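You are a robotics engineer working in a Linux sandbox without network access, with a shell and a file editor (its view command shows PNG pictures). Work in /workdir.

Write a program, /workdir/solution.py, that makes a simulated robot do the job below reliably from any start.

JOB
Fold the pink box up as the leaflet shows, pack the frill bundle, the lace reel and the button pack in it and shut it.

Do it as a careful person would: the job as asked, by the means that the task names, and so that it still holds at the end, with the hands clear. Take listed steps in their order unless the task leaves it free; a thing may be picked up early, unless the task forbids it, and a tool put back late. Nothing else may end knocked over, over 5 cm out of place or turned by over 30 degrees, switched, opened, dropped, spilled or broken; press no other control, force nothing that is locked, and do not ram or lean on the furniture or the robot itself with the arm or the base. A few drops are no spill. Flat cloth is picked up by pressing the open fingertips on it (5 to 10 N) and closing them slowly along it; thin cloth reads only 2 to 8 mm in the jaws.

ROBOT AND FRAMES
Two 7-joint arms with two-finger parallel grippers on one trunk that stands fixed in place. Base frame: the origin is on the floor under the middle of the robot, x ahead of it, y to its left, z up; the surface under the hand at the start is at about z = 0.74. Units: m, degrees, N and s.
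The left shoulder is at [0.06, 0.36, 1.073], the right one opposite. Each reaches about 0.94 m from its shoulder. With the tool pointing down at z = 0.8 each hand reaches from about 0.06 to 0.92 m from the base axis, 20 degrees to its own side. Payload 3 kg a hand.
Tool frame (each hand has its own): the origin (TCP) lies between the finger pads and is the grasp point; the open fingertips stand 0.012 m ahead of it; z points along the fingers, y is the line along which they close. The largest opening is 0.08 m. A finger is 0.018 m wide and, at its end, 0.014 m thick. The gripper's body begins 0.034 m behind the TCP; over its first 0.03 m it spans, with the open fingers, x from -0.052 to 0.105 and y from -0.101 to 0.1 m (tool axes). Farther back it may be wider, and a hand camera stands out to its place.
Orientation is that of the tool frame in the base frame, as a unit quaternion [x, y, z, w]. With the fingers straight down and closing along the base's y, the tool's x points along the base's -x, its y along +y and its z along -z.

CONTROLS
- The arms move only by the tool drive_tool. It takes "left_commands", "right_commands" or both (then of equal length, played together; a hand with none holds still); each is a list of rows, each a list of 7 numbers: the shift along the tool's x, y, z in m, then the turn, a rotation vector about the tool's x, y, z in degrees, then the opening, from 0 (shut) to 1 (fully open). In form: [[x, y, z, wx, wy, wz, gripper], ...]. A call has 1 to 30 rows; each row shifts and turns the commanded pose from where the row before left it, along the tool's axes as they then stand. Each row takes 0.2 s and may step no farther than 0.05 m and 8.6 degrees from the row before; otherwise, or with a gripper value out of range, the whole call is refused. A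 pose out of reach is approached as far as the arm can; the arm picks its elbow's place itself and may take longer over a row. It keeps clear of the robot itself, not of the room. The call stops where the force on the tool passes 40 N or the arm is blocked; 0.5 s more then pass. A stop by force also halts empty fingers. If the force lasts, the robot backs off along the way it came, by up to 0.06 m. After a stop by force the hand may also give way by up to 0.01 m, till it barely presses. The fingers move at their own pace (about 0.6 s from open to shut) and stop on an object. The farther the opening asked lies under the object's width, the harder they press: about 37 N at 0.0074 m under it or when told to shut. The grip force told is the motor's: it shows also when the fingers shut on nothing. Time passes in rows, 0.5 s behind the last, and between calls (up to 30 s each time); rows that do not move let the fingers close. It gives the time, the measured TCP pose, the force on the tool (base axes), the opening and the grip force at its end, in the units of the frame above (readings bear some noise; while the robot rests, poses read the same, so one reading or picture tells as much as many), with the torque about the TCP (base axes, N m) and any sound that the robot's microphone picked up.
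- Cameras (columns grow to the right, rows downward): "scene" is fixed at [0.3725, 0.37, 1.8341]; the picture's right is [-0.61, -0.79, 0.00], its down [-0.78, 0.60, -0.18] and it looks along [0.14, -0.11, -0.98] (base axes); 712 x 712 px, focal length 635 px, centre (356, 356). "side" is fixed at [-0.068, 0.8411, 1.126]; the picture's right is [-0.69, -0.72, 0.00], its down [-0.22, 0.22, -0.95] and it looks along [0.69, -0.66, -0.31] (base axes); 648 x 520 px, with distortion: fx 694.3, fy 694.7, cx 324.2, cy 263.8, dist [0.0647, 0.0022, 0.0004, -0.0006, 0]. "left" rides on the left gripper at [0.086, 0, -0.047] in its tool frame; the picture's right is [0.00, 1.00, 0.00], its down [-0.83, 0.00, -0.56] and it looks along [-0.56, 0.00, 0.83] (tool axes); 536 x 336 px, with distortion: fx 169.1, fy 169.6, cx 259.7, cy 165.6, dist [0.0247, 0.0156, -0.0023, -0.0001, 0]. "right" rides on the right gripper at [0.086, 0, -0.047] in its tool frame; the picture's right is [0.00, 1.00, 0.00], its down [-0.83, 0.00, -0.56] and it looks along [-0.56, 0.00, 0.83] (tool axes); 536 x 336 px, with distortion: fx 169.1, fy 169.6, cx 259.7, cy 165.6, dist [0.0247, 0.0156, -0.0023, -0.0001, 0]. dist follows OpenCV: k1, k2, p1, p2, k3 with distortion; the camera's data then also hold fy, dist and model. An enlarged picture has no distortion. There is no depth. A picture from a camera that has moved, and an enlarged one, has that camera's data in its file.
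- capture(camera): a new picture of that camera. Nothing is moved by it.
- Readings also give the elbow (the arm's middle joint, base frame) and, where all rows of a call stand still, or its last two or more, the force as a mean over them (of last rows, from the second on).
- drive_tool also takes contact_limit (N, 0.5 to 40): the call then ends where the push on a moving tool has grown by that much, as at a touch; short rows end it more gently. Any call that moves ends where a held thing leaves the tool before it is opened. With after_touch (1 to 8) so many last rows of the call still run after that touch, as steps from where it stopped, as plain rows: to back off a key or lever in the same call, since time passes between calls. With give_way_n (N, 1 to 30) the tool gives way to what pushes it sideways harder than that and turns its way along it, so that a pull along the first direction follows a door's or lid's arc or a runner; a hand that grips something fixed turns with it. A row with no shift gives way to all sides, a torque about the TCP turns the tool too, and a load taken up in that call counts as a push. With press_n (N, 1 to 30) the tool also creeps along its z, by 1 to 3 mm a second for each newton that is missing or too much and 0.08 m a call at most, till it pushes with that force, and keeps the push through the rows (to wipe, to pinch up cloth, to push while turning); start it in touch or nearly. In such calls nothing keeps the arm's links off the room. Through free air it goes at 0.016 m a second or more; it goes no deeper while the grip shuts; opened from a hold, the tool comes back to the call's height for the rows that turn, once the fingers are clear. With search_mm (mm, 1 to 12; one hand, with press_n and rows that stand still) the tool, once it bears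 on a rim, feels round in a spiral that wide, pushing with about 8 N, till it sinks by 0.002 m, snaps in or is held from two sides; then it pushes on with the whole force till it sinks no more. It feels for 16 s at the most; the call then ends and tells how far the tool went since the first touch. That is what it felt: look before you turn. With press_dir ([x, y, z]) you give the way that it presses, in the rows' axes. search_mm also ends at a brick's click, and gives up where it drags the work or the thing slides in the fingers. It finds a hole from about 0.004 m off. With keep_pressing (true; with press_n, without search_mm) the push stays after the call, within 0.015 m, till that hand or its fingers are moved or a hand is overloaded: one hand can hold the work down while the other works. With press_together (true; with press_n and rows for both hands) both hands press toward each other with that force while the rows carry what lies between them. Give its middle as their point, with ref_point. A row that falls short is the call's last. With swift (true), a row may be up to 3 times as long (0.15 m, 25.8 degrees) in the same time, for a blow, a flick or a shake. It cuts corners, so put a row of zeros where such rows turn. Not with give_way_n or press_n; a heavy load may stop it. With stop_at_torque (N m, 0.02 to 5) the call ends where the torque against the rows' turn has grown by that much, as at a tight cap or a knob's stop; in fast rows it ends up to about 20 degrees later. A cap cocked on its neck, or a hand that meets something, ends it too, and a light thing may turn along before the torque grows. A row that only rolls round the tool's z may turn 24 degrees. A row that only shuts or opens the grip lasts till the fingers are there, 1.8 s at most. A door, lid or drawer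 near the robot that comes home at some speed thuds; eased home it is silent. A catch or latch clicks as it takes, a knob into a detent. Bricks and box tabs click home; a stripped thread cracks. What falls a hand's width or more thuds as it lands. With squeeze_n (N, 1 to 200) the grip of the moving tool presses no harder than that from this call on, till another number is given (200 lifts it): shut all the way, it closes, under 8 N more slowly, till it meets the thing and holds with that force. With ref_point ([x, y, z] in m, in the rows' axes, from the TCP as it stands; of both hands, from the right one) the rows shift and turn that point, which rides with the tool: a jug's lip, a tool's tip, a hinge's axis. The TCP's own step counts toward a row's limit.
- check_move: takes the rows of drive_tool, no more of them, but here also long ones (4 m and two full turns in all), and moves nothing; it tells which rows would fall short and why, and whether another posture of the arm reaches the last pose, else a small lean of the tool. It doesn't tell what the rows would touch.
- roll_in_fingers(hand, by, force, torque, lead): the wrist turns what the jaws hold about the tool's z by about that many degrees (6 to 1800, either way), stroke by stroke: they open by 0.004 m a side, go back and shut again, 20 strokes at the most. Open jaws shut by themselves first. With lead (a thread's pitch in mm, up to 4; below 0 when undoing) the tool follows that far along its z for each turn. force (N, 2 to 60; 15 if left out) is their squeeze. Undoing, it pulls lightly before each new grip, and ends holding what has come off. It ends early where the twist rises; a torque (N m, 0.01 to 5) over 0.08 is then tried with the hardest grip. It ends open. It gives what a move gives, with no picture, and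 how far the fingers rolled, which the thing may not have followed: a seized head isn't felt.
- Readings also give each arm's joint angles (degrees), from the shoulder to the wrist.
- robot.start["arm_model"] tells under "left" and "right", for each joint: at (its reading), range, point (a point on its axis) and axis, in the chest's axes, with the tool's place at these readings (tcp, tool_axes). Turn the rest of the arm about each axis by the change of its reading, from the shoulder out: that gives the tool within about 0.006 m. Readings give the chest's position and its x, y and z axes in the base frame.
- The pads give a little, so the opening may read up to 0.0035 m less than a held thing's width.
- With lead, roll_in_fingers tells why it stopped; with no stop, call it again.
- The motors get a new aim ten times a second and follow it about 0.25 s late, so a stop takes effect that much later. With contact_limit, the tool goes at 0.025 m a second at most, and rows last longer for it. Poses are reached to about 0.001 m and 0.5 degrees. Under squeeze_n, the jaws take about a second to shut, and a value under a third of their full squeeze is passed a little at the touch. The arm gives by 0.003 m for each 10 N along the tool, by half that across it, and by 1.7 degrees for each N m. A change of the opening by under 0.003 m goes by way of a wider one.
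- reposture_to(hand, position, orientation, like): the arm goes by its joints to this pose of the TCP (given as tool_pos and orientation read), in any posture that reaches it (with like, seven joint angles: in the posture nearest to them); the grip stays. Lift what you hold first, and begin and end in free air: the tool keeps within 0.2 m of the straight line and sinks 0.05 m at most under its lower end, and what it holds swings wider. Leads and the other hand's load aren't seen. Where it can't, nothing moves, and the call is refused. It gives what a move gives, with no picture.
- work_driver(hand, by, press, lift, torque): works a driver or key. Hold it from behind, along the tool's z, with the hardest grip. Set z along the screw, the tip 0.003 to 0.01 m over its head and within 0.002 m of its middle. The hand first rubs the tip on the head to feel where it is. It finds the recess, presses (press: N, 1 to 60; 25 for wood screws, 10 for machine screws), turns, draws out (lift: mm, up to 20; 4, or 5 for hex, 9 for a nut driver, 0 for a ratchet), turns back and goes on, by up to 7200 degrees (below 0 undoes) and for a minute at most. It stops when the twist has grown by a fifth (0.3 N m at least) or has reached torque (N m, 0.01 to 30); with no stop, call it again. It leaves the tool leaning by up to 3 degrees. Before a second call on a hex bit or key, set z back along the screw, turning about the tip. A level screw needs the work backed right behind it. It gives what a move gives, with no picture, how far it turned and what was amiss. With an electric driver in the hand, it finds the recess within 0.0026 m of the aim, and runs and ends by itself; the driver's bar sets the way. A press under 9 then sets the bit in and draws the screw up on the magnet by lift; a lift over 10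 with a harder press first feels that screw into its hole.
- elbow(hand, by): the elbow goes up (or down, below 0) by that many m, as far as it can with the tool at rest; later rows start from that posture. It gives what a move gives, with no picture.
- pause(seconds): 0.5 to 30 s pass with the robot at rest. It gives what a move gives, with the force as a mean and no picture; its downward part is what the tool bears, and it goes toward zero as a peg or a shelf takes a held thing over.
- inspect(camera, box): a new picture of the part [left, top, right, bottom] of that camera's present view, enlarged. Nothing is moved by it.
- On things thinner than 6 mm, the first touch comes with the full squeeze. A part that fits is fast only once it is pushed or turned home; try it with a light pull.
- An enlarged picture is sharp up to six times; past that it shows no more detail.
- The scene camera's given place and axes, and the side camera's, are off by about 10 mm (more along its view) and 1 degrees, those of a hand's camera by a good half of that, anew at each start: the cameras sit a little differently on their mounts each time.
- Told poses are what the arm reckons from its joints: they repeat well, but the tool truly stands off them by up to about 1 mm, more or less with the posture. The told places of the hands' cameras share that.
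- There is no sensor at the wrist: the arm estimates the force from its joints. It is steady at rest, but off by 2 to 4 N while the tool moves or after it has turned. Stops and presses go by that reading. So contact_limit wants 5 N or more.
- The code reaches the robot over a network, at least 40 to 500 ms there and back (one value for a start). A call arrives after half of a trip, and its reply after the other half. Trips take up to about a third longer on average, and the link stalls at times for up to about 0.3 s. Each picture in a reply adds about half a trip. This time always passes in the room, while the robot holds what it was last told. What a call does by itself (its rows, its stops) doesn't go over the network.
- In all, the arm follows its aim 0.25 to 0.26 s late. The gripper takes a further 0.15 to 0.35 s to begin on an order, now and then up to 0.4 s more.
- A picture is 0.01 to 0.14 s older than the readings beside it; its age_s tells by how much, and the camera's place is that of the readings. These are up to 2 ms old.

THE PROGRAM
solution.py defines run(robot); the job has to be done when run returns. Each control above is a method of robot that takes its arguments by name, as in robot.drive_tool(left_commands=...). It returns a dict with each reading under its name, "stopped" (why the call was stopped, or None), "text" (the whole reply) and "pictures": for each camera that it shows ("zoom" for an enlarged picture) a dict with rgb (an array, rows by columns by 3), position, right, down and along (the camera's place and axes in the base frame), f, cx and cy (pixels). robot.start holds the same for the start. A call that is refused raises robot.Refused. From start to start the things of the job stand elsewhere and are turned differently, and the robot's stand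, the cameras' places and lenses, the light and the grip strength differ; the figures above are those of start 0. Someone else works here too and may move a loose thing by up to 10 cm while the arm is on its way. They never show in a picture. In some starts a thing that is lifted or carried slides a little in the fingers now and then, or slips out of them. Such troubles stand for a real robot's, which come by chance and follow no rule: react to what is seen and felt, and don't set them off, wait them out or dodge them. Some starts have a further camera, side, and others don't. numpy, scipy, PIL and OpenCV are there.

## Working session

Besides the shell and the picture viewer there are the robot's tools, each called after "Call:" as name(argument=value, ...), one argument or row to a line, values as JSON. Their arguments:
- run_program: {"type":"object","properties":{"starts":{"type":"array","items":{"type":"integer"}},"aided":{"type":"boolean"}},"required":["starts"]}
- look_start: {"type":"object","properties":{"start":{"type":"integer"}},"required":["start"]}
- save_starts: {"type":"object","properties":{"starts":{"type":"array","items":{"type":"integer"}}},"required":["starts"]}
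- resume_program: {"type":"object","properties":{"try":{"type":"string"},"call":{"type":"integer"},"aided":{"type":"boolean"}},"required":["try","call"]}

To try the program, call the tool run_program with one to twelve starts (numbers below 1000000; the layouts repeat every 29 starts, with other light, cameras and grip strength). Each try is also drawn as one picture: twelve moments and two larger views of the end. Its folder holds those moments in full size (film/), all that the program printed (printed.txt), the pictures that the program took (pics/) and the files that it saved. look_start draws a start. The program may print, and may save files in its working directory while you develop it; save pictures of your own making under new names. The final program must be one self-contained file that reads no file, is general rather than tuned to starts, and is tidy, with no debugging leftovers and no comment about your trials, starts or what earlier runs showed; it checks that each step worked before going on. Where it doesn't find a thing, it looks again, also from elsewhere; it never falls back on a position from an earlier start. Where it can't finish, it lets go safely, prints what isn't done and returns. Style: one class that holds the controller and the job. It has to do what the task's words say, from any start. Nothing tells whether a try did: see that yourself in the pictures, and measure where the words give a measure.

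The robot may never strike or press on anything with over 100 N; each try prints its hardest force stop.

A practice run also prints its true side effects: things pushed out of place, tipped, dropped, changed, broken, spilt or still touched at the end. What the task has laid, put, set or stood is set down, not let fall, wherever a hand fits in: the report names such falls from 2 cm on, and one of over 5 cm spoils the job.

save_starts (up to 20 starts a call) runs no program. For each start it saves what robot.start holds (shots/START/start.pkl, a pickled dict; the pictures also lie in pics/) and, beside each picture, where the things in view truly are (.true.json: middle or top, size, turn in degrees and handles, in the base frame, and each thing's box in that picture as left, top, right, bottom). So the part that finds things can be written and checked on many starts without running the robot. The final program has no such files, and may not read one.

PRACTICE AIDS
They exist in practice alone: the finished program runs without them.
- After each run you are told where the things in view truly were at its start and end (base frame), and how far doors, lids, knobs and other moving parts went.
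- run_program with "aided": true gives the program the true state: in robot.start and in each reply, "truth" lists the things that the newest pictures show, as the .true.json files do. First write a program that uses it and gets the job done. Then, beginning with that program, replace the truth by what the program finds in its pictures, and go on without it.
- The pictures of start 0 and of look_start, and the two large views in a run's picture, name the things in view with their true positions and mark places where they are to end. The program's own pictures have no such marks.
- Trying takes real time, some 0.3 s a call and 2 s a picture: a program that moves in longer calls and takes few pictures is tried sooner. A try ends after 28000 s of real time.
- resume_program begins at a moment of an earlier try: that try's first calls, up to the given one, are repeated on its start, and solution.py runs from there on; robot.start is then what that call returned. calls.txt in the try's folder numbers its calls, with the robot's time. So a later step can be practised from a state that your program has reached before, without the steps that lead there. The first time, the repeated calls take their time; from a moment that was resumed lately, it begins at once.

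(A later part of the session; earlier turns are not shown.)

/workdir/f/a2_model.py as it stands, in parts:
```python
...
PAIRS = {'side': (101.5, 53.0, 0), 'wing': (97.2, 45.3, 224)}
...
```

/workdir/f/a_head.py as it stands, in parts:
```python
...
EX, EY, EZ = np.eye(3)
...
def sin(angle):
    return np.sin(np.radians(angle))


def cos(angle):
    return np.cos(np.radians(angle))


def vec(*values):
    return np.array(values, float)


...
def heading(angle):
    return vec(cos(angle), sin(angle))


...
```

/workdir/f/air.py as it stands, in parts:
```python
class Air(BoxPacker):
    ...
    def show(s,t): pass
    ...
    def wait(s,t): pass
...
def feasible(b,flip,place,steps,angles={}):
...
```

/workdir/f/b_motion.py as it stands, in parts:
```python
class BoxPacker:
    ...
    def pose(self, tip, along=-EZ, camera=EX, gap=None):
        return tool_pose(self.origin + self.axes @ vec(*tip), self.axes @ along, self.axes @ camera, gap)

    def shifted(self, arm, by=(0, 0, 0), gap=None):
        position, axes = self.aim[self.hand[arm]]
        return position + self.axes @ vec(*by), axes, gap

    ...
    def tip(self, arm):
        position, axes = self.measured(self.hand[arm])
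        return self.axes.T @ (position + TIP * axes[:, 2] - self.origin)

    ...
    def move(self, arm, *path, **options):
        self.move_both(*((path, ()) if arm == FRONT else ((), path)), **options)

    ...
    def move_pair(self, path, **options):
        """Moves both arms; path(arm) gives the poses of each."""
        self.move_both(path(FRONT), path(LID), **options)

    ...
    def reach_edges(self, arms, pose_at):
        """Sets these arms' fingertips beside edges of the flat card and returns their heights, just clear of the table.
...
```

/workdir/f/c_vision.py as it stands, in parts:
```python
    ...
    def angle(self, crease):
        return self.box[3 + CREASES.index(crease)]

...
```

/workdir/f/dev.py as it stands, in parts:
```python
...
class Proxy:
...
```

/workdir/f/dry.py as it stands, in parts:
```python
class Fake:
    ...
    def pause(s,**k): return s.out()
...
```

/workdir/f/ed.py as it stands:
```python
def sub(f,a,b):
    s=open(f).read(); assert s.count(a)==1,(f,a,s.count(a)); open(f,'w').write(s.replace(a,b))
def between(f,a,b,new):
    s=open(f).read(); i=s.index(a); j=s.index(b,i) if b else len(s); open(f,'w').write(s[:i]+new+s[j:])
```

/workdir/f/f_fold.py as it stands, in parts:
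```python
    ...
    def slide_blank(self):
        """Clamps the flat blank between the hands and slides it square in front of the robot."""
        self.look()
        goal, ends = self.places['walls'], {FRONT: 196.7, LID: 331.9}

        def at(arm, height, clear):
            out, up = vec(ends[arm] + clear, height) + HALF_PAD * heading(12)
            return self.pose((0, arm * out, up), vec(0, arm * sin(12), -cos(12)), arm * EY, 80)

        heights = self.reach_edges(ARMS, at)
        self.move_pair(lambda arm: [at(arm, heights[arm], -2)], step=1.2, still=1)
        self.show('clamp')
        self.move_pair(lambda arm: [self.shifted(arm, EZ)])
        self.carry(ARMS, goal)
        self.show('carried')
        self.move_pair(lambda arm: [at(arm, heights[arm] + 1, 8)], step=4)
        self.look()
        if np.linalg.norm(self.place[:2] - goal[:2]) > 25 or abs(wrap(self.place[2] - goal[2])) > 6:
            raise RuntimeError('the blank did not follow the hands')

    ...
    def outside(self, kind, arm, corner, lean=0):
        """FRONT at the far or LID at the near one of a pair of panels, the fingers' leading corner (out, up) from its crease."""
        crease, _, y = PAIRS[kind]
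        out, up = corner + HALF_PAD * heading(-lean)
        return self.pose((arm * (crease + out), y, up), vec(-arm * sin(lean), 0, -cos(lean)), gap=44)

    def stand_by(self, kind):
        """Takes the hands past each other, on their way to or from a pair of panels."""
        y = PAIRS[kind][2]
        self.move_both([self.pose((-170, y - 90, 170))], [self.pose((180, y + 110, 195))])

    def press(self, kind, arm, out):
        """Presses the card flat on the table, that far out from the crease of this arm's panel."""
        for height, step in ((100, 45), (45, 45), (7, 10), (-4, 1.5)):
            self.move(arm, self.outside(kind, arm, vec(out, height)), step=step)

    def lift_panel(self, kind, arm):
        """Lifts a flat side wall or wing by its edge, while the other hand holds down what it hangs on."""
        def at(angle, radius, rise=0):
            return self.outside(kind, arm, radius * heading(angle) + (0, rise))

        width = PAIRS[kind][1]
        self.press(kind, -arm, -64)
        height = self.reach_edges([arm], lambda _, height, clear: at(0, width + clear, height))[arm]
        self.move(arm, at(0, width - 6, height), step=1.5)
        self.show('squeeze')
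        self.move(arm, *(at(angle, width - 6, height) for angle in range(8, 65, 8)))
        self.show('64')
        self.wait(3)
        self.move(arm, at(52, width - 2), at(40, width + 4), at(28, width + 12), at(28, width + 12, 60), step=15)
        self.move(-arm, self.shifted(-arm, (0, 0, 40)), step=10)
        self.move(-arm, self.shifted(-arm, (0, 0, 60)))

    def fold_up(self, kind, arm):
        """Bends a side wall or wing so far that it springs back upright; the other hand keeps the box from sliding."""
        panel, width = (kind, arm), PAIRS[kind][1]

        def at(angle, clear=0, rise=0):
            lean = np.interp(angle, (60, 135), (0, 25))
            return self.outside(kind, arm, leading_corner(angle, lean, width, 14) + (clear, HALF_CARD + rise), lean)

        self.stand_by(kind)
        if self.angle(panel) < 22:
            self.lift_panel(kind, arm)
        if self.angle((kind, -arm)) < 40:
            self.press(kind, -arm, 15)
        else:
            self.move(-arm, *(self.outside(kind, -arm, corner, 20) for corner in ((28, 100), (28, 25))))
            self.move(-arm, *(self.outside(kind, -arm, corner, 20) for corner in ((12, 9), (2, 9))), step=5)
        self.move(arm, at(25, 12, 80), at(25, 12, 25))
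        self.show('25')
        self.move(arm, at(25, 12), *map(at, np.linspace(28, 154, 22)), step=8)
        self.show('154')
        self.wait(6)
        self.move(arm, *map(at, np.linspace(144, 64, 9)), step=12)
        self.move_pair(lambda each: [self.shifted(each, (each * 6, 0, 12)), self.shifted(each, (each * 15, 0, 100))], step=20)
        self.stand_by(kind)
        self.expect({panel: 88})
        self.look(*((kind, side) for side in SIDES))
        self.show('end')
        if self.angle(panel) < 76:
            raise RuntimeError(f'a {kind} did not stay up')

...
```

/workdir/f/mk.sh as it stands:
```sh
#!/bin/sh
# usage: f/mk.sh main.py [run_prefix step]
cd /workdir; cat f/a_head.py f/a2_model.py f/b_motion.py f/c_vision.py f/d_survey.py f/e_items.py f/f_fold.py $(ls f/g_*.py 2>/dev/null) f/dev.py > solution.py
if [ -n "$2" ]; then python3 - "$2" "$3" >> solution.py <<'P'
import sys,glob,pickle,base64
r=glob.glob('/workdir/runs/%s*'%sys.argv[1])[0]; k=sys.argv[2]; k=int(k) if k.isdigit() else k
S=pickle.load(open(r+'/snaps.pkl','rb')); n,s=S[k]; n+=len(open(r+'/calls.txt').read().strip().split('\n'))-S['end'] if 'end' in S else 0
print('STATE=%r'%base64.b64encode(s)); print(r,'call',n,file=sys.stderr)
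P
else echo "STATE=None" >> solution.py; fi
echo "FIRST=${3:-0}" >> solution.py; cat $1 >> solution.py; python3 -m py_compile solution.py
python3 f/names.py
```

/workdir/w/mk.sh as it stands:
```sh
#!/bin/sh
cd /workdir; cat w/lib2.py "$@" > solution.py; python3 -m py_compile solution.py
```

```bash
cd /workdir/f; cat c_vision.py d_survey.py e_items.py
```

```text
    # ---------------------------------------------------------------- pictures

    def take(self, camera):
        picture = self.robot.capture(camera=camera)['pictures'][camera]
        view = {'camera': camera, 'position': vec(*picture['position']) * 1000,
                'axes': vec(picture['right'], picture['down'], picture['along']),
                'focal': vec(picture['f'], picture.get('fy', picture['f'])),
                'centre': vec(picture['cx'], picture['cy']) - 0.5, 'dist': picture.get('dist', [0] * 5)}
        rgb = cv2.GaussianBlur(picture['rgb'].astype(np.float32), (0, 0), 0.7) + 1
        if camera not in self.white:
            self.white[camera] = self.table_colour(view, rgb)
        view['rgb'] = rgb / self.white[camera]
        if camera in HANDS:
            view['rgb'][self.own_fingers(view, rgb.shape[:2])] = np.nan
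        return view

    def table_colour(self, view, rgb):
        spots = self.project(view, MAP[::2, ::2]).reshape(-1, 2)
        colours = np.column_stack([self.sample(rgb[..., channel], spots) for channel in range(3)])
        colours = colours[np.isfinite(colours[:, 0])]
        grey = colours[np.ptp(colours, axis=1) < 0.2 * colours.max(axis=1)]
        return np.median(grey[grey[:, 1] >= np.median(grey[:, 1]) * 0.8], axis=0).astype(np.float32)

    def own_fingers(self, view, size):
        """The part of a hand camera's picture that the gripper itself fills."""
        position, axes = self.measured(view['camera'])
        half = self.reading[view['camera'] + '_finger_gap'] * 500
        parts = [[(x * wide, side * (half + y), z) for x in (-1, 1) for wide, y, z in
                  ((12, -4, 15), (12, 18, 15), (14, 31, -20), (14, 31, -36), (14, -4, -36))] for side in (-1, 1)]
        parts.append([(x, y, -31) for x in (-30, 30) for y in (-75, 75)] + [(0, y, -60) for y in (-75, 75)])
        mask = np.zeros(size, np.uint8)
        for corners in parts:
            pixels = self.project(view, position + vec(*corners) @ axes.T)
            cv2.fillConvexPoly(mask, cv2.convexHull(pixels.astype(np.int32)), 1)
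        return ndimage.binary_dilation(mask, iterations=7)

    def project(self, view, points, mount=None):
        """Pixels of base-frame points; mount is the camera's shift and turn from where it is said to be."""
        mount = self.mounts[view['camera']] if mount is None else mount
        local = ((points - view['position']) @ view['axes'].T - mount[:3]) @ turn(mount[3:])
        x, y = np.moveaxis(np.clip(local[..., :2] / np.maximum(local[..., 2:], 1), -2.5, 2.5), -1, 0)
        k1, k2, p1, p2, k3 = view['dist']
        r2 = x * x + y * y
        scale = 1 + r2 * (k1 + r2 * (k2 + r2 * k3)) + 2 * (p1 * y + p2 * x)
        return np.stack([x * scale + p2 * r2, y * scale + p1 * r2], axis=-1) * view['focal'] + view['centre']

    @staticmethod
    def sample(image, pixels):
        return ndimage.map_coordinates(image, [pixels[..., 1], pixels[..., 0]], order=1, cval=np.nan)

    @staticmethod
    def likeness(view, thing):
        """From 0 to 1, how much each pixel has the thing's colour; NaN where the gripper hides the view."""
        if thing not in view:
            red, green, blue = np.moveaxis(view['rgb'], -1, 0)
            total = red + green + blue
            if thing == BOX:
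                pink = (red - 2 * green + blue) / total / 0.14
                value = np.minimum(pink, 5 - 2 * pink)
            elif thing == 'lace reel':
                value = (np.minimum(red, green) - blue) / total / 0.11 - 0.2
            elif thing == 'button pack':
                value = (np.minimum(green, blue) - red) / total / 0.2
            else:
                bright = np.nan_to_num(total, nan=3)
                ground, dots = ndimage.grey_opening(bright, 5), ndimage.grey_closing(bright, 5)
                around = ndimage.uniform_filter(ndimage.grey_closing(ground, 111), 31)
                tint = np.maximum(red - blue, blue - red - 0.06 * total).clip(0) / total
                value = np.minimum((0.66 - (2 * ground - dots) / around) / 0.25, 1.2) - 14 * tint
            view[thing] = np.clip(value, 0, 1)
        return view[thing]

    # ---------------------------------------------------------------- finding things

    def frames(self, thing, state):
        """Axes and origin of each plate of a thing whose state is x, y, yaw and its creases' angles."""
        axes = turn(EZ * state[2]) @ self.handedness()
        if thing != BOX:
            return axes[None], vec(state[0], state[1], TABLE)[None]
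        placed = {'base': (axes, vec(state[0], state[1], TABLE + HALF_CARD))}
        for name, bend in zip(CREASES, turn(CREASE_AXES * state[3:, None])):
            parent, crease = PANELS[name][0], vec(*PANELS[name][1], 0)
            axes, origin = placed[parent]
            placed[name] = axes @ bend, origin + axes @ (crease - bend @ crease)
        return tuple(np.array(part) for part in zip(*placed.values()))

    def rims(self, thing, state, view):
        """Points along the edges of the thing's coloured faces: in their plates' axes, and the plate of each."""
        if thing != BOX:
            loops = [np.insert(spaced(rim, 4), 2, height, axis=1) for height, rim in ITEM_RIMS[thing].items()]
            plates = [0] * len(loops)
        else:
            axes, origins = self.frames(thing, state)
            facing = np.sign(np.sum((view['position'] - origins) * axes[:, :, 2], axis=1))
            loops = [np.insert(rim, 2, face * depth, axis=1)
                     for rim, face in zip(PANEL_RIMS, facing) for depth in (0, HALF_CARD)]
            plates = np.arange(len(loops)) // 2
        tangents = np.vstack([np.roll(loop, -1, axis=0) - loop for loop in loops])
        return np.vstack(loops) + tangents / 2, tangents, np.repeat(plates, [len(loop) for loop in loops])

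    def placed(self, thing, state, points, plates):
        axes, origins = self.frames(thing, state)
        return np.einsum('nij,nj->ni', axes[plates], points) + origins[plates]

    def silhouette(self, thing, state, view):
        """The thing's mask in a view, three times enlarged."""
        points, tangents, plates = self.rims(thing, state, view)
        pixels = self.project(view, self.placed(thing, state, points - tangents / 2, plates))
        mask = np.zeros(np.multiply(view['rgb'].shape[:2], 3), np.uint8)
        for plate in np.unique(plates):
            hull = cv2.convexHull(np.round((pixels[plates == plate] * 3 + 1) * 8).astype(np.int32))
            cv2.fillConvexPoly(mask, hull, 1, shift=3)
        return mask

    def contour(self, thing, state, view, reach):
        """Points of the thing's outline in a view, their outward normals, and where the picture has that edge."""
        points, tangents, plates = self.rims(thing, state, view)
        pixels = self.project(view, self.placed(thing, state, points, plates))
        ahead = self.project(view, self.placed(thing, state, points + tangents / 2, plates)) - pixels
        length = np.linalg.norm(ahead, axis=1)
        normals = ahead[:, ::-1] * (1, -1) / (length[:, None] + 1e-9)
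        across = pixels[:, None] + normals[:, None] * vec(-2.5, -0.8, 0.8, 2.5)[:, None]
        covered = ndimage.map_coordinates(self.silhouette(thing, state, view), (across * 3 + 1).T[::-1], order=0, cval=1).T
        outward = (covered == (1, 1, 0, 0)).all(axis=1) * 1 - (covered == (0, 0, 1, 1)).all(axis=1)
        normals *= outward[:, None]
        offsets = np.arange(-reach - 1.5, reach + 1.6, 0.5)
        profile = self.sample(self.likeness(view, thing), pixels[:, None] + normals[:, None] * offsets[:, None])
        keep = (outward != 0) & (length > 0.2) & np.isfinite(profile).all(axis=1)
        drop, offsets = (profile[keep, :-6] - profile[keep, 6:]), offsets[3:-3]
        best = np.argmax(drop * (1 - 0.4 * (offsets / reach) ** 2), axis=1)
        weight = np.maximum(drop - 0.6 * drop[np.arange(len(drop)), best, None], 0)
        weight *= np.abs(offsets - offsets[best, None]) < 2.1
        shift = np.where(drop[np.arange(len(drop)), best] > 0.3, weight @ offsets / (weight.sum(axis=1) + 1e-9), np.nan)
        return points[keep], plates[keep], normals[keep], pixels[keep] + normals[keep] * shift[:, None], shift

    def fit(self, thing, state, spread, views, cameras=(), reaches=(9, 6, 4, 3, 3)):
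        """Fits a state, known to about spread, to the thing's outline; the named cameras' mounts are fitted too.

        Returns the state and the share of the outline that the pictures bear out.
        """
        size = len(state)
        prior = np.concatenate([state, *(self.mounts[camera] for camera in cameras)])
        spread = np.concatenate([spread, *(MOUNT_SPREAD * (1 if camera in HANDS else 2) for camera in cameras)])
        values = prior.copy()

        def misfit(values, matches):
            mounts = dict(zip(cameras, values[size:].reshape(-1, 6)))
            axes, origins = self.frames(thing, values[:size])
            parts = []
            for view, (points, plates, normals, seen) in zip(views, matches):
                world = np.einsum('nij,nj->ni', axes[plates], points) + origins[plates]
                parts.append(np.sum((self.project(view, world, mounts.get(view['camera'])) - seen) * normals, axis=1))
            return np.concatenate(parts)

        for reach in reaches:
            contours = [self.contour(thing, values[:size], view, reach) for view in views]
            matches = [[part[np.isfinite(found[-1])] for part in found[:-1]] for found in contours]
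            for _ in range(2):
                errors = misfit(values, matches)
                slopes = np.column_stack([misfit(values + step, matches) - errors for step in np.diag(spread / 100)]) * 100
                weights = 1 / (1 + (errors / (reach / 3)) ** 2) ** 2 / (reach / 3) ** 2
                change = np.linalg.solve(slopes.T * weights @ slopes + np.eye(len(values)),
                                         (prior - values) / spread - slopes.T * weights @ errors)
                values = values + change * spread
            self.mounts.update(zip(cameras, values[size:].reshape(-1, 6)))
        return values[:size], self.borne_out(thing, values[:size], views)

    def borne_out(self, thing, state, views):
        shifts = np.concatenate([self.contour(thing, state, view, 4)[-1] for view in views])
        return np.sum(np.abs(shifts) < 2) / max(len(shifts), 30)

    def search(self, thing, state, views, spots, yaws):
        """The spot and yaw at which the thing's colour is on it and not around it, and how well (up to 1)."""
        home = np.concatenate([(0, 0, 0), state[3:]])
        if thing == BOX:
            points, _, plates = self.rims(thing, state, views[0])
            rim = self.placed(thing, home, points, plates)
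            middles = np.array([rim[plates == plate].mean(axis=0) for plate in np.unique(plates)])
            inside = (rim + 0.3 * (middles[plates] - rim))[::23]
            hull = rim[cv2.convexHull(rim[:, :2].astype(np.float32), returnPoints=False)[:, 0]]
            outside = np.insert(spaced(hull[:, :2] + 25 * np.sign(hull[:, :2]), 60), 2, TABLE, axis=1)
        else:
            rim = spaced(ITEM_RIMS[thing][ITEM_HEIGHT], 25)[::2 if thing == 'lace reel' else 1]
            inside = np.insert(rim * (1 - 8 / np.ptp(rim, axis=0)), 2, TABLE + ITEM_HEIGHT, axis=1)
            outside = np.insert(rim * (1 + 30 / np.ptp(rim, axis=0)), 2, TABLE + ITEM_HEIGHT / 2, axis=1)
            if thing == 'lace reel':
                outside = np.vstack([outside[::3], inside * (0.4, 0.4, 1)])
        best = state, -np.inf
        for yaw in yaws:
            world = np.vstack([inside, outside]) @ turn(EZ * yaw).T + np.insert(spots, 2, 0, axis=1)[:, None]
            total, count = 0, 0.1
            for view in views:
                seen = self.sample(self.likeness(view, thing), self.project(view, world))
                on, around = seen[:, :len(inside)], seen[:, len(inside):]
                known = np.isfinite(on).mean(axis=1) * np.isfinite(around).mean(axis=1)
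                known *= self.steepness(view, world[:, 0]) ** 3
                inner, square, outer = (np.nansum(part, axis=1) / (np.isfinite(part).sum(axis=1) + 1e-6)
                                        for part in (on, on ** 2, around))
                patchy = np.sqrt(np.abs(square - inner ** 2))
                total, count = total + known * (inner - outer - patchy / 2), count + known
            scores = total / count
            if scores.max() > best[1]:
                best = np.concatenate([spots[scores.argmax()], [yaw], state[3:]]), scores.max()
        return best

    @staticmethod
    def steepness(view, points):
        return (view['position'][2] - points[..., 2]) / np.linalg.norm(view['position'] - points, axis=-1)

    @staticmethod
    def spots_around(place, reach, spacing):
        offsets = np.arange(-reach, reach + 1, spacing)
        return np.stack(np.meshgrid(place[0] + offsets, place[1] + offsets), axis=-1).reshape(-1, 2)

    def find_item(self, name, views, spots):
        """The item's x, y and yaw if it shows at one of the spots, else None."""
        yaws = [0] if name == 'lace reel' else range(0, 180, 20)
        state, _ = self.search(name, np.zeros(3), views, spots, yaws)
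        yaws = [0] if name == 'lace reel' else state[2] + np.arange(-16, 17, 4)
        state, score = self.search(name, state, views, self.spots_around(state, 12, 2), yaws)
        self.score = score
        if score < 0.3:
            return None
        fits = [self.fit(name, state + (*along * heading(state[2]), 0), vec(3, 3, 4), views, reaches=(5, 4, 3))
                for along in (0, -7, 7)]
        return max(fits, key=lambda found: found[1])[0]

    def overlap(self, state, views):
        """The pink pixels within the box's silhouette, less the others."""
        return sum(np.nansum((2 * self.likeness(view, BOX) - 1) * self.silhouette(BOX, state, view)[1::3, 1::3])
                   for view in views)

    def find_box(self, views, loose):
        """Fits the box to the views, trying out the loose creases' angles; True if the pictures bear it out."""
        spread = np.concatenate([(10, 10, 4), [10 if name in loose else 3 for name in CREASES]])
        fits = [self.fit(BOX, self.box, spread, views)]
        if fits[0][1] < 0.8:
            state, _ = self.search(BOX, self.box, views, self.spots_around(self.box, 126, 7),
                                   self.box[2] + np.arange(-30, 31, 3))
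            fits.append(self.fit(BOX, state, spread, views, reaches=(12, 9, 6, 4, 3)))
        state = max(fits, key=lambda found: found[1])[0]
        for name in loose:
            index = 3 + CREASES.index(name)
            trials = [np.where(np.arange(len(state)) == index, angle, state) for angle in (state[index], *range(0, 111, 10))]
            gains = vec(*(self.overlap(trial, views) for trial in trials))
            gains[0] += 60
            state = trials[gains.argmax()]
        fits.append(self.fit(BOX, state, spread, views, reaches=(6, 4, 3)))
        state, share = max(fits, key=lambda found: found[1])
        self.share = share
        if share > 0.6:
            self.box = state
            self.set_frame(state[:3])
        return share > 0.6

    def angle(self, crease):
        return self.box[3 + CREASES.index(crease)]

    def expect(self, angles):
        for crease, angle in angles.items():
            self.box[3 + CREASES.index(crease)] = angle

    def look(self, *loose):
        """Lifts the hands and puts the box frame on the box as it now stands; loose creases may have any angle."""
        raised = self.angle('back wall') > 15
        for near, rise in ((0, 0), (-50, 60), (50, 110)):
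            places = {FRONT: (near, -190, 200 + rise), LID: (near, 260 + 70 * raised, 200 + 30 * raised + rise)}
            self.move_pair(lambda arm: self.lifted(arm, 130) + [self.pose(places[arm], camera=arm * EY, gap=80)], still=3)
            self.raise_elbows()
            views = [self.take(hand) for hand in HANDS]
            if self.find_box(views, loose):
                return views
            loose = CREASES
        raise RuntimeError('the box was not made out')

    # ---------------------------------------------------------------- the table

    def overview(self, x=420, y=450):
        """Views of the table, with the hands high over it on either side."""
        self.move_pair(lambda arm: self.lifted(arm, 230) + [
            tool_pose(vec(x, y * self.side_of(arm), TABLE + 290), -EZ - EX / 4, -EX, 80)], still=3)
        return [self.take(hand) for hand in HANDS]

    def side_of(self, arm):
        return 1 if self.hand[arm] == 'left' else -1

    def locate_blank(self):
        """Finds the flat blank and which end its lid is at. Returns the views taken."""
        spots = MAP[20:-20:5, 60:-60:5, :2].reshape(-1, 2)
        views = self.overview() + [self.take('scene')]
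        rough, _ = self.search(BOX, np.zeros_like(self.box), views, spots, range(0, 360, 12))
        middle = rough[:2] + 70 * heading(rough[2] + 90)
        for back, apart, height, outward in ((40, 190, 230, 0), (0, 170, 200, 90)):
            self.move_pair(lambda arm: [self.hover((np.clip(middle[0], 470, 600) - back, middle[1] + apart * self.side_of(arm)),
                                                   180 - outward * self.side_of(arm), height)], still=3)
            views += [self.take(hand) for hand in HANDS]
        fits = []
        for yaw in (rough[2], rough[2] + 180):
            near = self.spots_around(middle - 70 * heading(yaw + 90), 42, 7)
            state, _ = self.search(BOX, rough, views[3:], near, yaw + np.arange(-12, 13, 3))
            fits.append(self.fit(BOX, state, FLAT_SPREAD, views[3:], reaches=(14, 10, 7, 5)))
        self.box, _ = self.fit(BOX, max(fits, key=lambda found: found[1])[0], FLAT_SPREAD, views[3:], HANDS)
        self.hand = dict(zip(ARMS, HANDS if cos(self.box[2]) < 0 else HANDS[::-1]))
        self.set_frame(self.box[:3])
        return views

    def survey(self):
        """Finds the flat blank, and from several views of it how the cameras truly sit. Returns the high views."""
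        for _ in range(4):
            for mount in self.mounts.values():
                mount[:] = 0
            views = self.locate_blank()
            close = views[3:]
            if self.borne_out(BOX, self.box, close) > 0.6:
                for reach, height, outward in ((210, 70, 90), (200, 110, -55)):
                    self.move_pair(lambda arm: [self.hover(self.origin + self.axes @ vec(0, 70 + arm * reach, 0),
                                                           180 - outward * self.side_of(arm), height)], still=3)
                    close += [self.take(hand) for hand in HANDS]
                self.box, _ = self.fit(BOX, self.box, FLAT_SPREAD, close, HANDS, (9, 6, 4, 3, 3, 3))
                if all(self.borne_out(BOX, self.box, [view]) > 0.5 for view in close):
                    self.fit(BOX, self.box, FLAT_SPREAD / 1e4, views[2:3], ['scene'], (25, 18, 12, 9, 6, 4, 3))
                    self.set_frame(self.box[:3])
                    return views
            print('The views of the blank disagree; looking again.')
        raise RuntimeError('the flat box was not found')

    def footprint(self, outline, place, margin=0):
        """The cells of the table's map that an outline at (x, y, yaw) covers."""
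        corners = vec(*outline) @ turn(EZ * place[2])[:2, :2].T + place[:2]
        cells = np.zeros(MAP.shape[:2], np.uint8)
        cv2.fillPoly(cells, [np.round((corners - MAP[0, 0, :2])[:, ::-1] / CELL).astype(np.int32)], 1)
        return self.clearance(cells > 0) <= margin

    @staticmethod
    def clearance(blocked):
        return np.minimum(cv2.distanceTransform((~blocked).astype(np.uint8), cv2.DIST_L2, 5), 1000) * CELL

    def item_cells(self, name, margin=0):
        return self.footprint(RING if name == 'lace reel' else oblong(*ITEMS[name]), self.items[name], margin)

    def seek(self, name, views=()):
        """Finds an item anywhere on the table: in the views if it shows there, else from one place after another."""
        spots = MAP[::2, ::2][self.table[::2, ::2], :2]
        found = self.find_item(name, views, spots) if views else None
        for place in ((420, 450), (480, 170), (540, 400), (400, 200)):
            if found is None:
                found = self.find_item(name, self.overview(*place), spots)
        if found is None:
            raise RuntimeError(f'the {name} was not found')
        self.items[name] = found

    def seek_items(self, views):
        for name in ITEMS:
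            self.seek(name, views)

    def from_above(self, view):
        pixels = self.project(view, MAP)
        return np.log([self.sample(view['rgb'][..., channel], pixels) for channel in range(3)])

    def map_table(self, views):
        """Finds the table by the tape along its edge, the items on it, and the cells where nothing else lies."""
        tape, bare = np.zeros((2, *MAP.shape[:2]), bool)
        for view in views:
            red, green, blue = colour = self.from_above(view)
            sharp = self.steepness(view, MAP) > 0.59
            even = np.hypot(*np.gradient(green)) < 0.035
            tape |= sharp & (green - blue > 0.35) & (np.abs(red - green) < 0.2) & (green > -0.4)
            bare |= ndimage.binary_opening(sharp & even & (np.ptp(colour, axis=0) < 0.16) & (green > -0.6), np.ones((5, 5)))
        row = tape.sum(axis=1).argmax()
        if tape[row].sum() * CELL < 400:
            raise RuntimeError("the table's edge was not made out")
        ends = np.percentile(MAP[row, tape[row], 1], (1, 99))
        self.edge = MAP[row, 0, 0] - 20
        self.table = (MAP[..., 0] > self.edge + 20) & (MAP[..., 1] > ends[0] - 110) & (MAP[..., 1] < ends[1] + 110)
        self.seek_items([view for view in views if view['camera'] in HANDS])
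        bare |= np.any([self.footprint(panel[3], self.box, 15) for panel in PANELS.values()], axis=0)
        bare |= np.any([self.item_cells(name, 12) for name in ITEMS], axis=0) | (MAP[..., 0] < self.edge + 45)
        parts, _ = ndimage.label(bare & self.table)
        self.bare = ndimage.binary_closing(parts == np.bincount(parts[parts > 0]).argmax(), iterations=2)

    # ---------------------------------------------------------------- carrying the items

    @staticmethod
    def hover(place, camera, height, gap=None):
        """Fingertips down over a place on the table, the hand camera toward the given heading."""
        return tool_pose(vec(place[0], place[1], TABLE + height), -EZ, vec(*heading(camera), 0), gap)

    def arm_for(self, name):
        return FRONT if self.items[name][1] * self.side_of(FRONT) > 0 else LID

    def easy_heading(self, arm, camera):
        """Of a heading for the hand camera and its opposite, the one that suits the arm's wrist."""
        easy = 170 if self.hand[arm] == 'left' else 220
        return easy + wrap(camera - easy, 180)

    def others(self, name):
        return np.any([self.item_cells(other) for other in ITEMS if other != name], axis=0)

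    def grasp_heading(self, name):
        """Where the hand camera is to point so that the jaws close across the item with room for the fingers."""
        place, (length, width) = self.items[name], ITEMS[name]
        if length != width:
            return self.easy_heading(self.arm_for(name), place[2])
        room = np.minimum(self.clearance(self.others(name)), self.clearance(~self.bare & self.table) + 5)
        fingers = oblong(2 * HALF_PAD, 110)
        return max((self.easy_heading(self.arm_for(name), camera) for camera in (180, 210, 150, 240, 120, 270)),
                   key=lambda camera: room[self.footprint(fingers, (*place[:2], camera))].min(initial=15))

    def close_in(self, name):
        """Brings the open fingers just over an item, looking again on the way down, and follows it if it moves."""
        height = 130
        for _ in range(12):
            arm, place, camera = self.arm_for(name), self.items[name], self.grasp_heading(name)
            rise = self.lifted(arm, height)
            self.move(arm, *rise, self.hover(place, camera, height, 80), still=3, step=40)
            found = self.find_item(name, [self.take(self.hand[arm])], self.spots_around(place, height, 7))
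            if found is None and height == 130:
                self.seek(name)
                continue
            steady = found is not None and np.linalg.norm(found[:2] - place[:2]) < (20 if height == 130 else 8)
            if found is not None:
                self.items[name] = found
            if steady and height < 130:
                return arm
            height = 50 if steady else 130
        raise RuntimeError(f'the {name} does not lie where it is seen')

    def pick(self, name):
        """Takes an item in the nearer hand and lifts it a little; returns the arm."""
        arm, width = self.close_in(name), ITEMS[name][1]
        place, camera = self.items[name], self.grasp_heading(name)
        self.move(arm, self.hover(place, camera, 30, min(80, width + 26)), still=1)
        self.move(arm, self.hover(place, camera, GRASP_HEIGHT), contact_limit=8)
        if self.tip(arm)[2] > GRASP_HEIGHT + 5:
            raise RuntimeError(f'a finger came down on the {name}')
        self.grip(arm, width - 14, width + 5, squeeze_n=25)
        self.move(arm, self.hover(place, camera, 42), step=15)
        self.check_hold(arm, name)
        return arm

    def check_hold(self, arm, name):
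        if self.gap(arm) < ITEMS[name][1] - 16:
            raise RuntimeError(f'the {name} slipped from the fingers')

    def set_down(self, arm, name, place, camera, floor=0):
        """Lowers the held item till it rests on a floor that high, and lets go of it."""
        self.check_hold(arm, name)
        self.move(arm, self.hover(place, camera, floor + GRASP_HEIGHT - 1), contact_limit=8)
        rested = self.tip(arm)[2] < floor + GRASP_HEIGHT + 11
        self.items[name] = vec(place[0], place[1], camera)
        if rested:
            self.move(arm, self.shifted(arm, gap=self.gap(arm) + 9), still=3, squeeze_n=200)
        self.move(arm, self.hover(place, camera, 90), step=15)
        return rested

    def free_spot(self, name, zone):
        """The x, y and yaw, outside the zone and on the item's side, that is near and has the most room."""
        side, (length, width) = np.sign(self.items[name][1]), ITEMS[name]
        others = self.others(name)
        reach = np.linalg.norm(MAP[..., :2] - (SHOULDER[0], side * SHOULDER[1]), axis=2)
        best = np.inf, None
        for yaw, order in ((0, 1), (90, -1)):
            def lack(blocked, wanted, fingers=0):
                size = np.round(vec(length, width + 2 * fingers)[::order] / CELL).astype(int)
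                return np.maximum(wanted - ndimage.minimum_filter(self.clearance(blocked), size), 0)

            cost = (np.linalg.norm(MAP[..., :2] - self.items[name][:2], axis=2) + 20 * lack(zone, 20) + 300 * lack(zone, 5)
                    + 8 * lack(others, 50) + 1000 * lack(others, 5, 25) + 1000 * lack(~self.bare, 10, 25)
                    + 3 * lack(~self.bare, 60) + 4 * np.maximum(np.abs(reach - 500) - 130, 0)
                    + 1e5 * (MAP[..., 1] * side < 0))
            if cost.min() < best[0]:
                best = cost.min(), vec(*MAP.reshape(-1, 3)[cost.argmin(), :2], yaw)
        return best[1]

    def set_aside(self, name, zone):
        spot = self.free_spot(name, zone)
        arm = self.pick(name)
        camera = self.easy_heading(arm, spot[2])
        self.move(arm, self.hover(spot, camera, 42), step=25, swing=6)
        if not self.set_down(arm, name, spot, camera):
            raise RuntimeError(f'the {name} met something as it was set aside')
```

```bash
cd /workdir/f; sed -n '/side walls and their ears/,/def on_side/p' old_fold2.txt; echo -----; sed -n '/def crease_sides/,/def fold_ear/p' old_fold.txt; echo; cat air.py
```

```text
    # ---------------------------------------------------------------- side walls and their ears

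    def outside(self, kind, arm, corner, lean=0):
        """FRONT at the far and LID at the near one of a pair of panels, the fingers' leading corner (out, up) from its crease."""
        pair = PAIRS[kind]
        out, up = corner + HALF_PAD * heading(-lean)
        return self.pose((arm * (pair.crease + out), pair.middle + arm * pair.stagger, up),
                         vec(-arm * sin(lean), 0, -cos(lean)), gap=pair.gap)

    def bending(self, kind, arm, angle, clear=0, rise=0):
        lean = np.interp(angle, (60, 135), (0, 25))
        return self.outside(kind, arm, leading_corner(angle, lean, PAIRS[kind].width, 14) + (clear, HALF_CARD + rise), lean)

    def stand_by(self, kind):
        """Takes the hands past each other, on their way to or from a pair of panels."""
        y = PAIRS[kind].middle
        self.move_both([self.pose((-170, y - 90, 170))], [self.pose((180, y + 110, 195))])

    def check_pair(self, kind, expected, least):
        panels = [(kind, side) for side in SIDES]
        self.stand_by(kind)
        self.expect(dict.fromkeys(panels, expected))
        self.look(*panels)
        if min(map(self.angle, panels)) < least:
            raise RuntimeError(f'a {kind} did not stay up')

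    def bend_pair(self, kind):
        """In turn, one hand stops the box at its panel's foot while the other bends its own so far that it springs back upright."""
        top = PAIRS[kind].width
        for arm in ARMS:
            self.move(-arm, *(self.outside(kind, -arm, corner, 20) for corner in ((10, top - 15), (7, top - 33), (3, top - 41))), step=8)
            self.show('stop')
            self.move(arm, *(self.bending(kind, arm, angle) for angle in np.linspace(80, 154, 14)), step=8)
            self.show('154')
            self.wait(6)
            self.move(arm, *(self.bending(kind, arm, angle) for angle in np.linspace(144, 72, 8)), step=12)
            self.move(-arm, self.bending(kind, -arm, 62), step=8)
        self.move_pair(lambda arm: [self.bending(kind, arm, 62, 0, 90)], step=20)
        self.check_pair(kind, 88, 76)
        self.show('end')

    def start_sides(self):
        """Pushes on the edges of both side walls at once, so that they rise from the table."""
        def at(arm, angle, radius, rise=0):
            return self.outside('side', arm, radius * heading(angle) + (0, rise))

        self.stand_by('side')
        heights = self.reach_edges(lambda arm, height, clear: at(arm, 0, 53 + clear, height))
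        self.move_pair(lambda arm: [at(arm, 0, 47, heights[arm])], step=1.5)
        self.move_pair(lambda arm: [at(arm, angle, 47, heights[arm]) for angle in range(8, 73, 8)])
        self.show('72')
        self.wait(4)
        self.move_pair(lambda arm: [at(arm, *stop) for stop in ((58, 50), (45, 55), (32, 62), (32, 75, 80))], step=20)
        self.check_pair('side', 40, 22)

    def fold_sides(self):
        first = {arm: self.angle(('side', arm)) for arm in ARMS}
        self.stand_by('side')
        self.move_pair(lambda arm: [self.bending('side', arm, first[arm], 9, rise) for rise in (90, 40)])
        self.move_pair(lambda arm: [self.bending('side', arm, first[arm], 9)], step=15)
        self.move_pair(lambda arm: [self.bending('side', arm, angle) for angle in np.linspace(first[arm], 80, 8)], step=6)
        self.bend_pair('side')

    def on_side(self, arm, side, angle, radius, y=0, lean=0, gap=None):
-----
    def crease_sides(self):
        """Each hand in turn holds its side wall while the other bends its own so far that it springs back upright."""
        def pushing(arm, angle, clear=0, rise=0):
            out, up = leading_corner(angle, 0, 53, 14)
            return self.pose((arm * (101.5 + out + clear - 25), arm * 55, HALF_CARD + up + rise),
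                             -EZ * cos(14) - arm * EY * sin(14), arm * EY, 50)

        def holding(arm, gap):
            return self.on_side(arm, arm, 90, 37, arm * 55, 20, gap)

        first = {arm: self.angle(('side', arm)) for arm in ARMS}
        self.move_pair(lambda arm: [pushing(arm, first[arm], 10, 90), pushing(arm, first[arm], 10, 40)])
        self.move_pair(lambda arm: [pushing(arm, first[arm], 10)], step=15)
        self.move_pair(lambda arm: [pushing(arm, angle) for angle in np.linspace(first[arm], 100, 10)], step=8)
        for arm in ARMS:
            self.move(-arm, holding(-arm, 50), step=8)
            self.grip(-arm, 1, 6)
            self.move(arm, self.shifted(arm, gap=50), still=3)
            self.move(arm, *(pushing(arm, angle) for angle in np.linspace(100, 158, 10)), step=8)
            self.wait(6)
            self.move(arm, *(pushing(arm, angle) for angle in np.linspace(146, 100, 5)), step=8)
        self.move(FRONT, self.shifted(FRONT, gap=50))
        self.move_pair(lambda arm: [holding(arm, 50), self.on_side(arm, arm, 90, 110, arm * 55, 20)], step=15)
        walls = [('side', side) for side in SIDES]
        self.expect(dict.fromkeys(walls, 89))
        self.look(*walls)
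        if min(map(self.angle, walls)) < 80:
            raise RuntimeError('a side wall did not stay upright')

    def fold_ear(self, side, arm):

class Air(BoxPacker):
    def take(s,c): return None
    def find_box(s,v,l): return True
    def show(s,t): pass
    def note(s,*a): pass
    def wait(s,t): pass
    def zoom(s,*a,**k): pass
    def grip(s,*a,**k): s.clicks=2
    def gap(s,a): return 9
    def set_frame(s,p): super().set_frame(p); s.origin[2]+=28
    def move_both(s,f,l,step=45,swing=8,still=0,**o):
        super().move_both(f,l,step=max(step,12),swing=swing); s.clicks=2
def feasible(b,flip,place,steps,angles={}):
    for i in range(3):
        try:
            b.hand={FRONT:'left',LID:'right'}; b.set_frame((480,0,180)); b.move_pair(lambda a:b.lifted(a,170)+[b.pose((0,a*300,220),gap=80)]); b.raise_elbows(); break
        except RuntimeError: pass
    if flip: b.hand={FRONT:'right',LID:'left'}
    pl=vec(place[0],place[1]*b.side_of(FRONT),(0 if flip else 180)+(place[2] if len(place)>2 else 0)*b.side_of(FRONT)); b.set_frame(pl); b.box[:]=0; b.box[:3]=pl
    b.places={k:pl for k in ('walls','lid','wings')}; b.expect(angles); st=('look',)
    try:
        b.look()
        for st in steps: getattr(b,st[0])(*st[1:])
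    except RuntimeError as e:
        for l in b.reading['text'].split('\n'):
            m=re.search(r'row (\d+): ([^;]*); short by ([\d.]+)',l)
            if m:
                a=LID if l.startswith(b.hand[LID]) else FRONT
                return f"{st[0][-4:]}:{'FL'[a>0]}{m[2].split()[-1][:4]}{float(m[3])*1000:.0f}@"+','.join('%.0f'%x for x in b.tip(a))
        return st[0]+str(e)[:50]
    return '.'
```

```bash
cd /workdir/f; cat air.py > m2.py; cat >> m2.py <<'E'
def run(robot):
    b=Air(Proxy(robot)) if 'left_tool_pos' in robot.start else None
    if b is None:
        p=Proxy(robot); p.start=p.pause(seconds=0.5); b=Air(p)
    for flip in (0,1):
        print(feasible(b,flip,(480,30),[]))
        b.stand_by('side')
        for fl,fx,dy in ((0,-46,0),(-12,-78,0),(0,-46,-50),(12,-46,0)):
            b.move(LID,b.pose((250,0,100),gap=44))
            b.move(FRONT,b.pose((fx,dy,100),vec(sin(fl),0,-cos(fl)),gap=44),b.pose((fx,dy,0),vec(sin(fl),0,-cos(fl))))
            out=[]
            for nl,z,y in ((0,0,0),(0,45,0),(0,100,0),(12,0,0),(12,45,0),(-8,0,0),(0,0,45),(0,45,45)):
                al=vec(-sin(nl),0,-cos(nl))
                try:
                    b.move(LID,b.pose((250,y,z),al))
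                    b.move(LID,b.pose((60,y,z),al),step=15)
                except RuntimeError: pass
                out.append('%d'%(b.tip(LID)[0]))
                b.move(LID,b.shifted(LID,(40,0,0)))
            print(flip,fl,fx,dy,out)
        b.move(LID,b.pose((250,0,100),gap=44))
E
cd ..; f/mk.sh f/m2.py; ls runs | tail -5
```

```text
059_start9
060_start15
060_start9
061_start15
061_start9
```

Call:
resume_program(
  try="056_start9",
  call=1,
)

```text
start 9: the program ran to its end; ended at 379 s after 218 calls; force stops 0; side effects: none; picture: runs/062_start9/film.png
truly, at the start (base frame, m): pink box middle [0.565, 0.156, 0.741], turned 149.0 degrees; frill bundle middle [0.526, 0.456, 0.75], turned -107.0 degrees; pink box inside top [0.564, 0.155, 0.743], turned 149.0 degrees; lace reel middle [0.509, -0.227, 0.75], turned 30.0 degrees; button pack middle [0.643, -0.34, 0.75], turned -81.0 degrees; pink box right front ear middle [0.512, 0.315, 0.741], turned to -0.0 degrees (shut 90.0, open 0.0); pink box right side middle [0.456, 0.223, 0.741], turned to 0.0 degrees (shut 90.0, open 0.0); pink box front wall middle [0.621, 0.249, 0.741], turned to -0.0 degrees (shut 90.0, open 0.0); pink box wall top middle [0.637, 0.274, 0.741], turned to -0.0 degrees (shut 90.0, open 0.0); pink box inner wall middle [0.652, 0.299, 0.741], turned to -0.0 degrees (shut 90.0, open 0.0); pink box left lid wing middle [0.554, -0.088, 0.741], turned to 0.0 degrees (shut 90.0, open 0.0); pink box right back ear middle [0.4, 0.131, 0.741], turned to 0.0 degrees (shut 90.0, open 0.0); pink box lid flap middle [0.404, -0.108, 0.741], turned to 0.0 degrees (shut 90.0, open 0.0); pink box lid middle [0.455, -0.024, 0.741], turned to -0.0 degrees (shut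 90.0, open 0.0); pink box back wall middle [0.509, 0.064, 0.741], turned to -0.0 degrees (shut 90.0, open 0.0); pink box left back ear middle [0.618, -0.002, 0.741], turned to 0.0 degrees (shut 90.0, open 0.0)
truly, at the end (base frame, m): pink box middle [0.565, 0.156, 0.741], turned 149.0 degrees; frill bundle middle [0.526, 0.456, 0.75], turned -107.0 degrees; pink box inside top [0.564, 0.155, 0.743], turned 149.0 degrees; lace reel middle [0.509, -0.227, 0.75], turned 30.0 degrees; button pack middle [0.643, -0.34, 0.75], turned -81.0 degrees; pink box left lid wing middle [0.554, -0.088, 0.741], turned to 0.0 degrees (shut 90.0, open 0.0); pink box lid middle [0.455, -0.024, 0.741], turned to -0.0 degrees (shut 90.0, open 0.0); pink box left back ear middle [0.618, -0.002, 0.741], turned to 0.0 degrees (shut 90.0, open 0.0); pink box back wall middle [0.509, 0.064, 0.741], turned to -0.0 degrees (shut 90.0, open 0.0); pink box lid flap middle [0.404, -0.108, 0.741], turned to 0.0 degrees (shut 90.0, open 0.0); pink box right lid wing middle [0.353, 0.034, 0.741], turned to 0.0 degrees (shut 90.0, open 0.0); pink box left side middle [0.674, 0.09, 0.741], turned to 0.0 degrees (shut 90.0, open 0.0); pink box right back ear middle [0.4, 0.131, 0.741], turned to 0.0 degrees (shut 90.0, open 0.0); pink box right side middle [0.456, 0.223, 0.741], turned to 0.0 degrees (shut 90.0, open 0.0); pink box left front ear middle [0.73, 0.181, 0.741], turned to -0.0 degrees (shut 90.0, open 0.0); pink box front wall middle [0.621, 0.249, 0.741], turned to -0.0 degrees (shut 90.0, open 0.0)
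truly, parts that move: pink box right front ear turns from 90 (shut) to 0 (open) degrees: -0 at the start, -0 to -0 on the way, -0 at the end; pink box right side turns from 90 (shut) to 0 (open) degrees: 0 at the start, 0 to 0 on the way, 0 at the end; pink box front wall turns from 90 (shut) to 0 (open) degrees: -0 at the start, -0 to -0 on the way, -0 at the end; pink box wall top turns from 90 (shut) to 0 (open) degrees: -0 at the start, -0 to -0 on the way, -0 at the end; pink box inner wall turns from 90 (shut) to 0 (open) degrees: -0 at the start, -0 to -0 on the way, -0 at the end; pink box left lid wing turns from 90 (shut) to 0 (open) degrees: 0 at the start, 0 to 0 on the way, 0 at the end; pink box right back ear turns from 90 (shut) to 0 (open) degrees: 0 at the start, 0 to 0 on the way, 0 at the end; pink box lid flap turns from 90 (shut) to 0 (open) degrees: 0 at the start, 0 to 0 on the way, 0 at the end
.
0 0 -46 0 ['179', '183', '188', '139', '140', '215', '165', '167']
0 -12 -78 0 ['185', '189', '194', '145', '154', '221', '163', '163']
0 0 -46 -50 ['165', '167', '170', '123', '132', '199', '128', '131']
0 12 -46 0 ['129', '142', '151', '73', '88', '166', '121', '124']
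.
1 0 -46 0 ['148', '197', '235', '97', '143', '183', '175', '200']
1 -12 -78 0 ['187', '222', '248', '132', '162', '223', '199', '218']
1 0 -46 -50 ['160', '189', '212', '103', '130', '198', '160', '174']
1 12 -46 0 ['95', '152', '195', '63', '95', '128', '123', '155']
```

```bash
cd /workdir/f; cat > e.py <<'E'
from ed import *
between('f_fold.py','    def press(self','    def fold_up(','''    def press(self, kind, arm, out):
        """Presses the card flat on the table, that far out from the crease of this arm's panel."""
        for height, step in ((100, 45), (50, 45), (12, 10), (0.7, 1.5)):
            self.move(arm, self.outside(kind, arm, vec(out, height), 15, 25), step=step)

    def lift_panel(self, kind, arm):
        """Lifts a flat side wall or wing by its edge, while the other hand holds down what it hangs on."""
        def at(angle, radius, rise=0):
            corner = radius * heading(angle) + (0, rise)
            return self.outside(kind, arm, corner, np.interp(corner[1], (8, 38), (0, 15)))

        width = PAIRS[kind][1]
        self.press(kind, -arm, -30 if self.angle((kind, -arm)) < 22 else -75)
        height = self.reach_edges([arm], lambda _, height, clear: at(0, width + clear, height))[arm]
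        self.move(arm, at(0, width - 6, height), step=1.5)
        self.show('squeeze')
        self.move(arm, *(at(angle, width - 6, height) for angle in range(8, 65, 8)))
        self.show('64')
        self.wait(3)
        self.move(arm, at(52, width - 2), at(40, width + 4), at(28, width + 12), at(28, width + 12, 60), step=15)
        self.move(-arm, self.shifted(-arm, (0, 0, 40)), step=10)
        self.move(-arm, self.shifted(-arm, (0, 0, 60)))

''')
sub('f_fold.py','def outside(self, kind, arm, corner, lean=0):','def outside(self, kind, arm, corner, lean=0, aside=0):')
sub('f_fold.py','(arm * (crease + out), y, up), vec(-arm * sin(lean), 0, -cos(lean)), gap=44)','(arm * (crease + out), y + arm * aside, up), vec(-arm * sin(lean), 0, -cos(lean)), gap=44)')
sub('f_fold.py','self.move_pair(lambda arm: [self.shifted(arm, EZ)])','self.move_pair(lambda arm: [self.shifted(arm, 2 * EZ)])')
sub('f_fold.py','heights[arm] + 1, 8)','heights[arm] + 2, 8)')
E
python3 e.py; cat ed.py; grep -n "def outside" -A6 f_fold.py
cat air.py > m2.py; cat >> m2.py <<'E'
def run(robot):
    p=Proxy(robot); p.start=p.pause(seconds=0.5); b=Air(p)
    for flip in (0,1):
      for bench in (430,480,515):
        out=[]
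        for kind,y in (('side',30),('wing',max(200,bench-295))):
            out.append(feasible(b,flip,(bench,y),[('fold_up',kind,FRONT),('fold_up',kind,LID)]))
        print(flip,bench,out)
E
cd ..; f/mk.sh f/m2.py
```

```text
def sub(f,a,b):
    s=open(f).read(); assert s.count(a)==1,(f,a,s.count(a)); open(f,'w').write(s.replace(a,b))
def between(f,a,b,new):
    s=open(f).read(); i=s.index(a); j=s.index(b,i) if b else len(s); open(f,'w').write(s[:i]+new+s[j:])
48:    def outside(self, kind, arm, corner, lean=0, aside=0):
49-        """FRONT at the far or LID at the near one of a pair of panels, the fingers' leading corner (out, up) from its crease."""
50-        crease, _, y = PAIRS[kind]
51-        out, up = corner + HALF_PAD * heading(-lean)
52-        return self.pose((arm * (crease + out), y + arm * aside, up), vec(-arm * sin(lean), 0, -cos(lean)), gap=44)
53-
54-    def stand_by(self, kind):
```

Call:
resume_program(
  try="056_start9",
  call=1,
)

```text
start 9: the program ran to its end; ended at 1302 s after 610 calls; force stops 0; side effects: none; picture: runs/063_start9/film.png
truly, at the start (base frame, m): pink box middle [0.565, 0.156, 0.741], turned 149.0 degrees; frill bundle middle [0.526, 0.456, 0.75], turned -107.0 degrees; pink box inside top [0.564, 0.155, 0.743], turned 149.0 degrees; lace reel middle [0.509, -0.227, 0.75], turned 30.0 degrees; button pack middle [0.643, -0.34, 0.75], turned -81.0 degrees; pink box right front ear middle [0.512, 0.315, 0.741], turned to -0.0 degrees (shut 90.0, open 0.0); pink box right side middle [0.456, 0.223, 0.741], turned to 0.0 degrees (shut 90.0, open 0.0); pink box front wall middle [0.621, 0.249, 0.741], turned to -0.0 degrees (shut 90.0, open 0.0); pink box wall top middle [0.637, 0.274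, 0.741], turned to -0.0 degrees (shut 90.0, open 0.0); pink box inner wall middle [0.652, 0.299, 0.741], turned to -0.0 degrees (shut 90.0, open 0.0); pink box left lid wing middle [0.554, -0.088, 0.741], turned to 0.0 degrees (shut 90.0, open 0.0); pink box right back ear middle [0.4, 0.131, 0.741], turned to 0.0 degrees (shut 90.0, open 0.0); pink box lid flap middle [0.404, -0.108, 0.741], turned to 0.0 degrees (shut 90.0, open 0.0); pink box lid middle [0.455, -0.024, 0.741], turned to -0.0 degrees (shut 90.0, open 0.0); pink box back wall middle [0.509, 0.064, 0.741], turned to -0.0 degrees (shut 90.0, open 0.0); pink box left back ear middle [0.618, -0.002, 0.741], turned to 0.0 degrees (shut 90.0, open 0.0)
truly, at the end (base frame, m): pink box middle [0.565, 0.156, 0.741], turned 149.0 degrees; frill bundle middle [0.526, 0.456, 0.75], turned -107.0 degrees; pink box inside top [0.564, 0.155, 0.743], turned 149.0 degrees; lace reel middle [0.509, -0.227, 0.75], turned 30.0 degrees; button pack middle [0.643, -0.34, 0.75], turned -81.0 degrees; pink box back wall middle [0.509, 0.064, 0.741], turned to -0.0 degrees (shut 90.0, open 0.0); pink box lid middle [0.455, -0.024, 0.741], turned to -0.0 degrees (shut 90.0, open 0.0); pink box left back ear middle [0.618, -0.002, 0.741], turned to 0.0 degrees (shut 90.0, open 0.0); pink box left lid wing middle [0.554, -0.088, 0.741], turned to 0.0 degrees (shut 90.0, open 0.0); pink box right back ear middle [0.4, 0.131, 0.741], turned to 0.0 degrees (shut 90.0, open 0.0); pink box right lid wing middle [0.353, 0.034, 0.741], turned to 0.0 degrees (shut 90.0, open 0.0); pink box left side middle [0.674, 0.09, 0.741], turned to 0.0 degrees (shut 90.0, open 0.0); pink box lid flap middle [0.404, -0.108, 0.741], turned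 to 0.0 degrees (shut 90.0, open 0.0); pink box right side middle [0.456, 0.223, 0.741], turned to 0.0 degrees (shut 90.0, open 0.0); pink box front wall middle [0.621, 0.249, 0.741], turned to -0.0 degrees (shut 90.0, open 0.0); pink box left front ear middle [0.73, 0.181, 0.741], turned to -0.0 degrees (shut 90.0, open 0.0)
truly, parts that move: pink box right front ear turns from 90 (shut) to 0 (open) degrees: -0 at the start, -0 to -0 on the way, -0 at the end; pink box right side turns from 90 (shut) to 0 (open) degrees: 0 at the start, 0 to 0 on the way, 0 at the end; pink box front wall turns from 90 (shut) to 0 (open) degrees: -0 at the start, -0 to -0 on the way, -0 at the end; pink box wall top turns from 90 (shut) to 0 (open) degrees: -0 at the start, -0 to -0 on the way, -0 at the end; pink box inner wall turns from 90 (shut) to 0 (open) degrees: -0 at the start, -0 to -0 on the way, -0 at the end; pink box left lid wing turns from 90 (shut) to 0 (open) degrees: 0 at the start, 0 to 0 on the way, 0 at the end; pink box right back ear turns from 90 (shut) to 0 (open) degrees: 0 at the start, 0 to 0 on the way, 0 at the end; pink box lid flap turns from 90 (shut) to 0 (open) degrees: 0 at the start, 0 to 0 on the way, 0 at the end
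0 430 ['.', '.']
0 480 ['.', '.']
0 515 ['.', '.']
1 430 ['.', '.']
1 480 ['.', '.']
1 515 ['.', '.']
```

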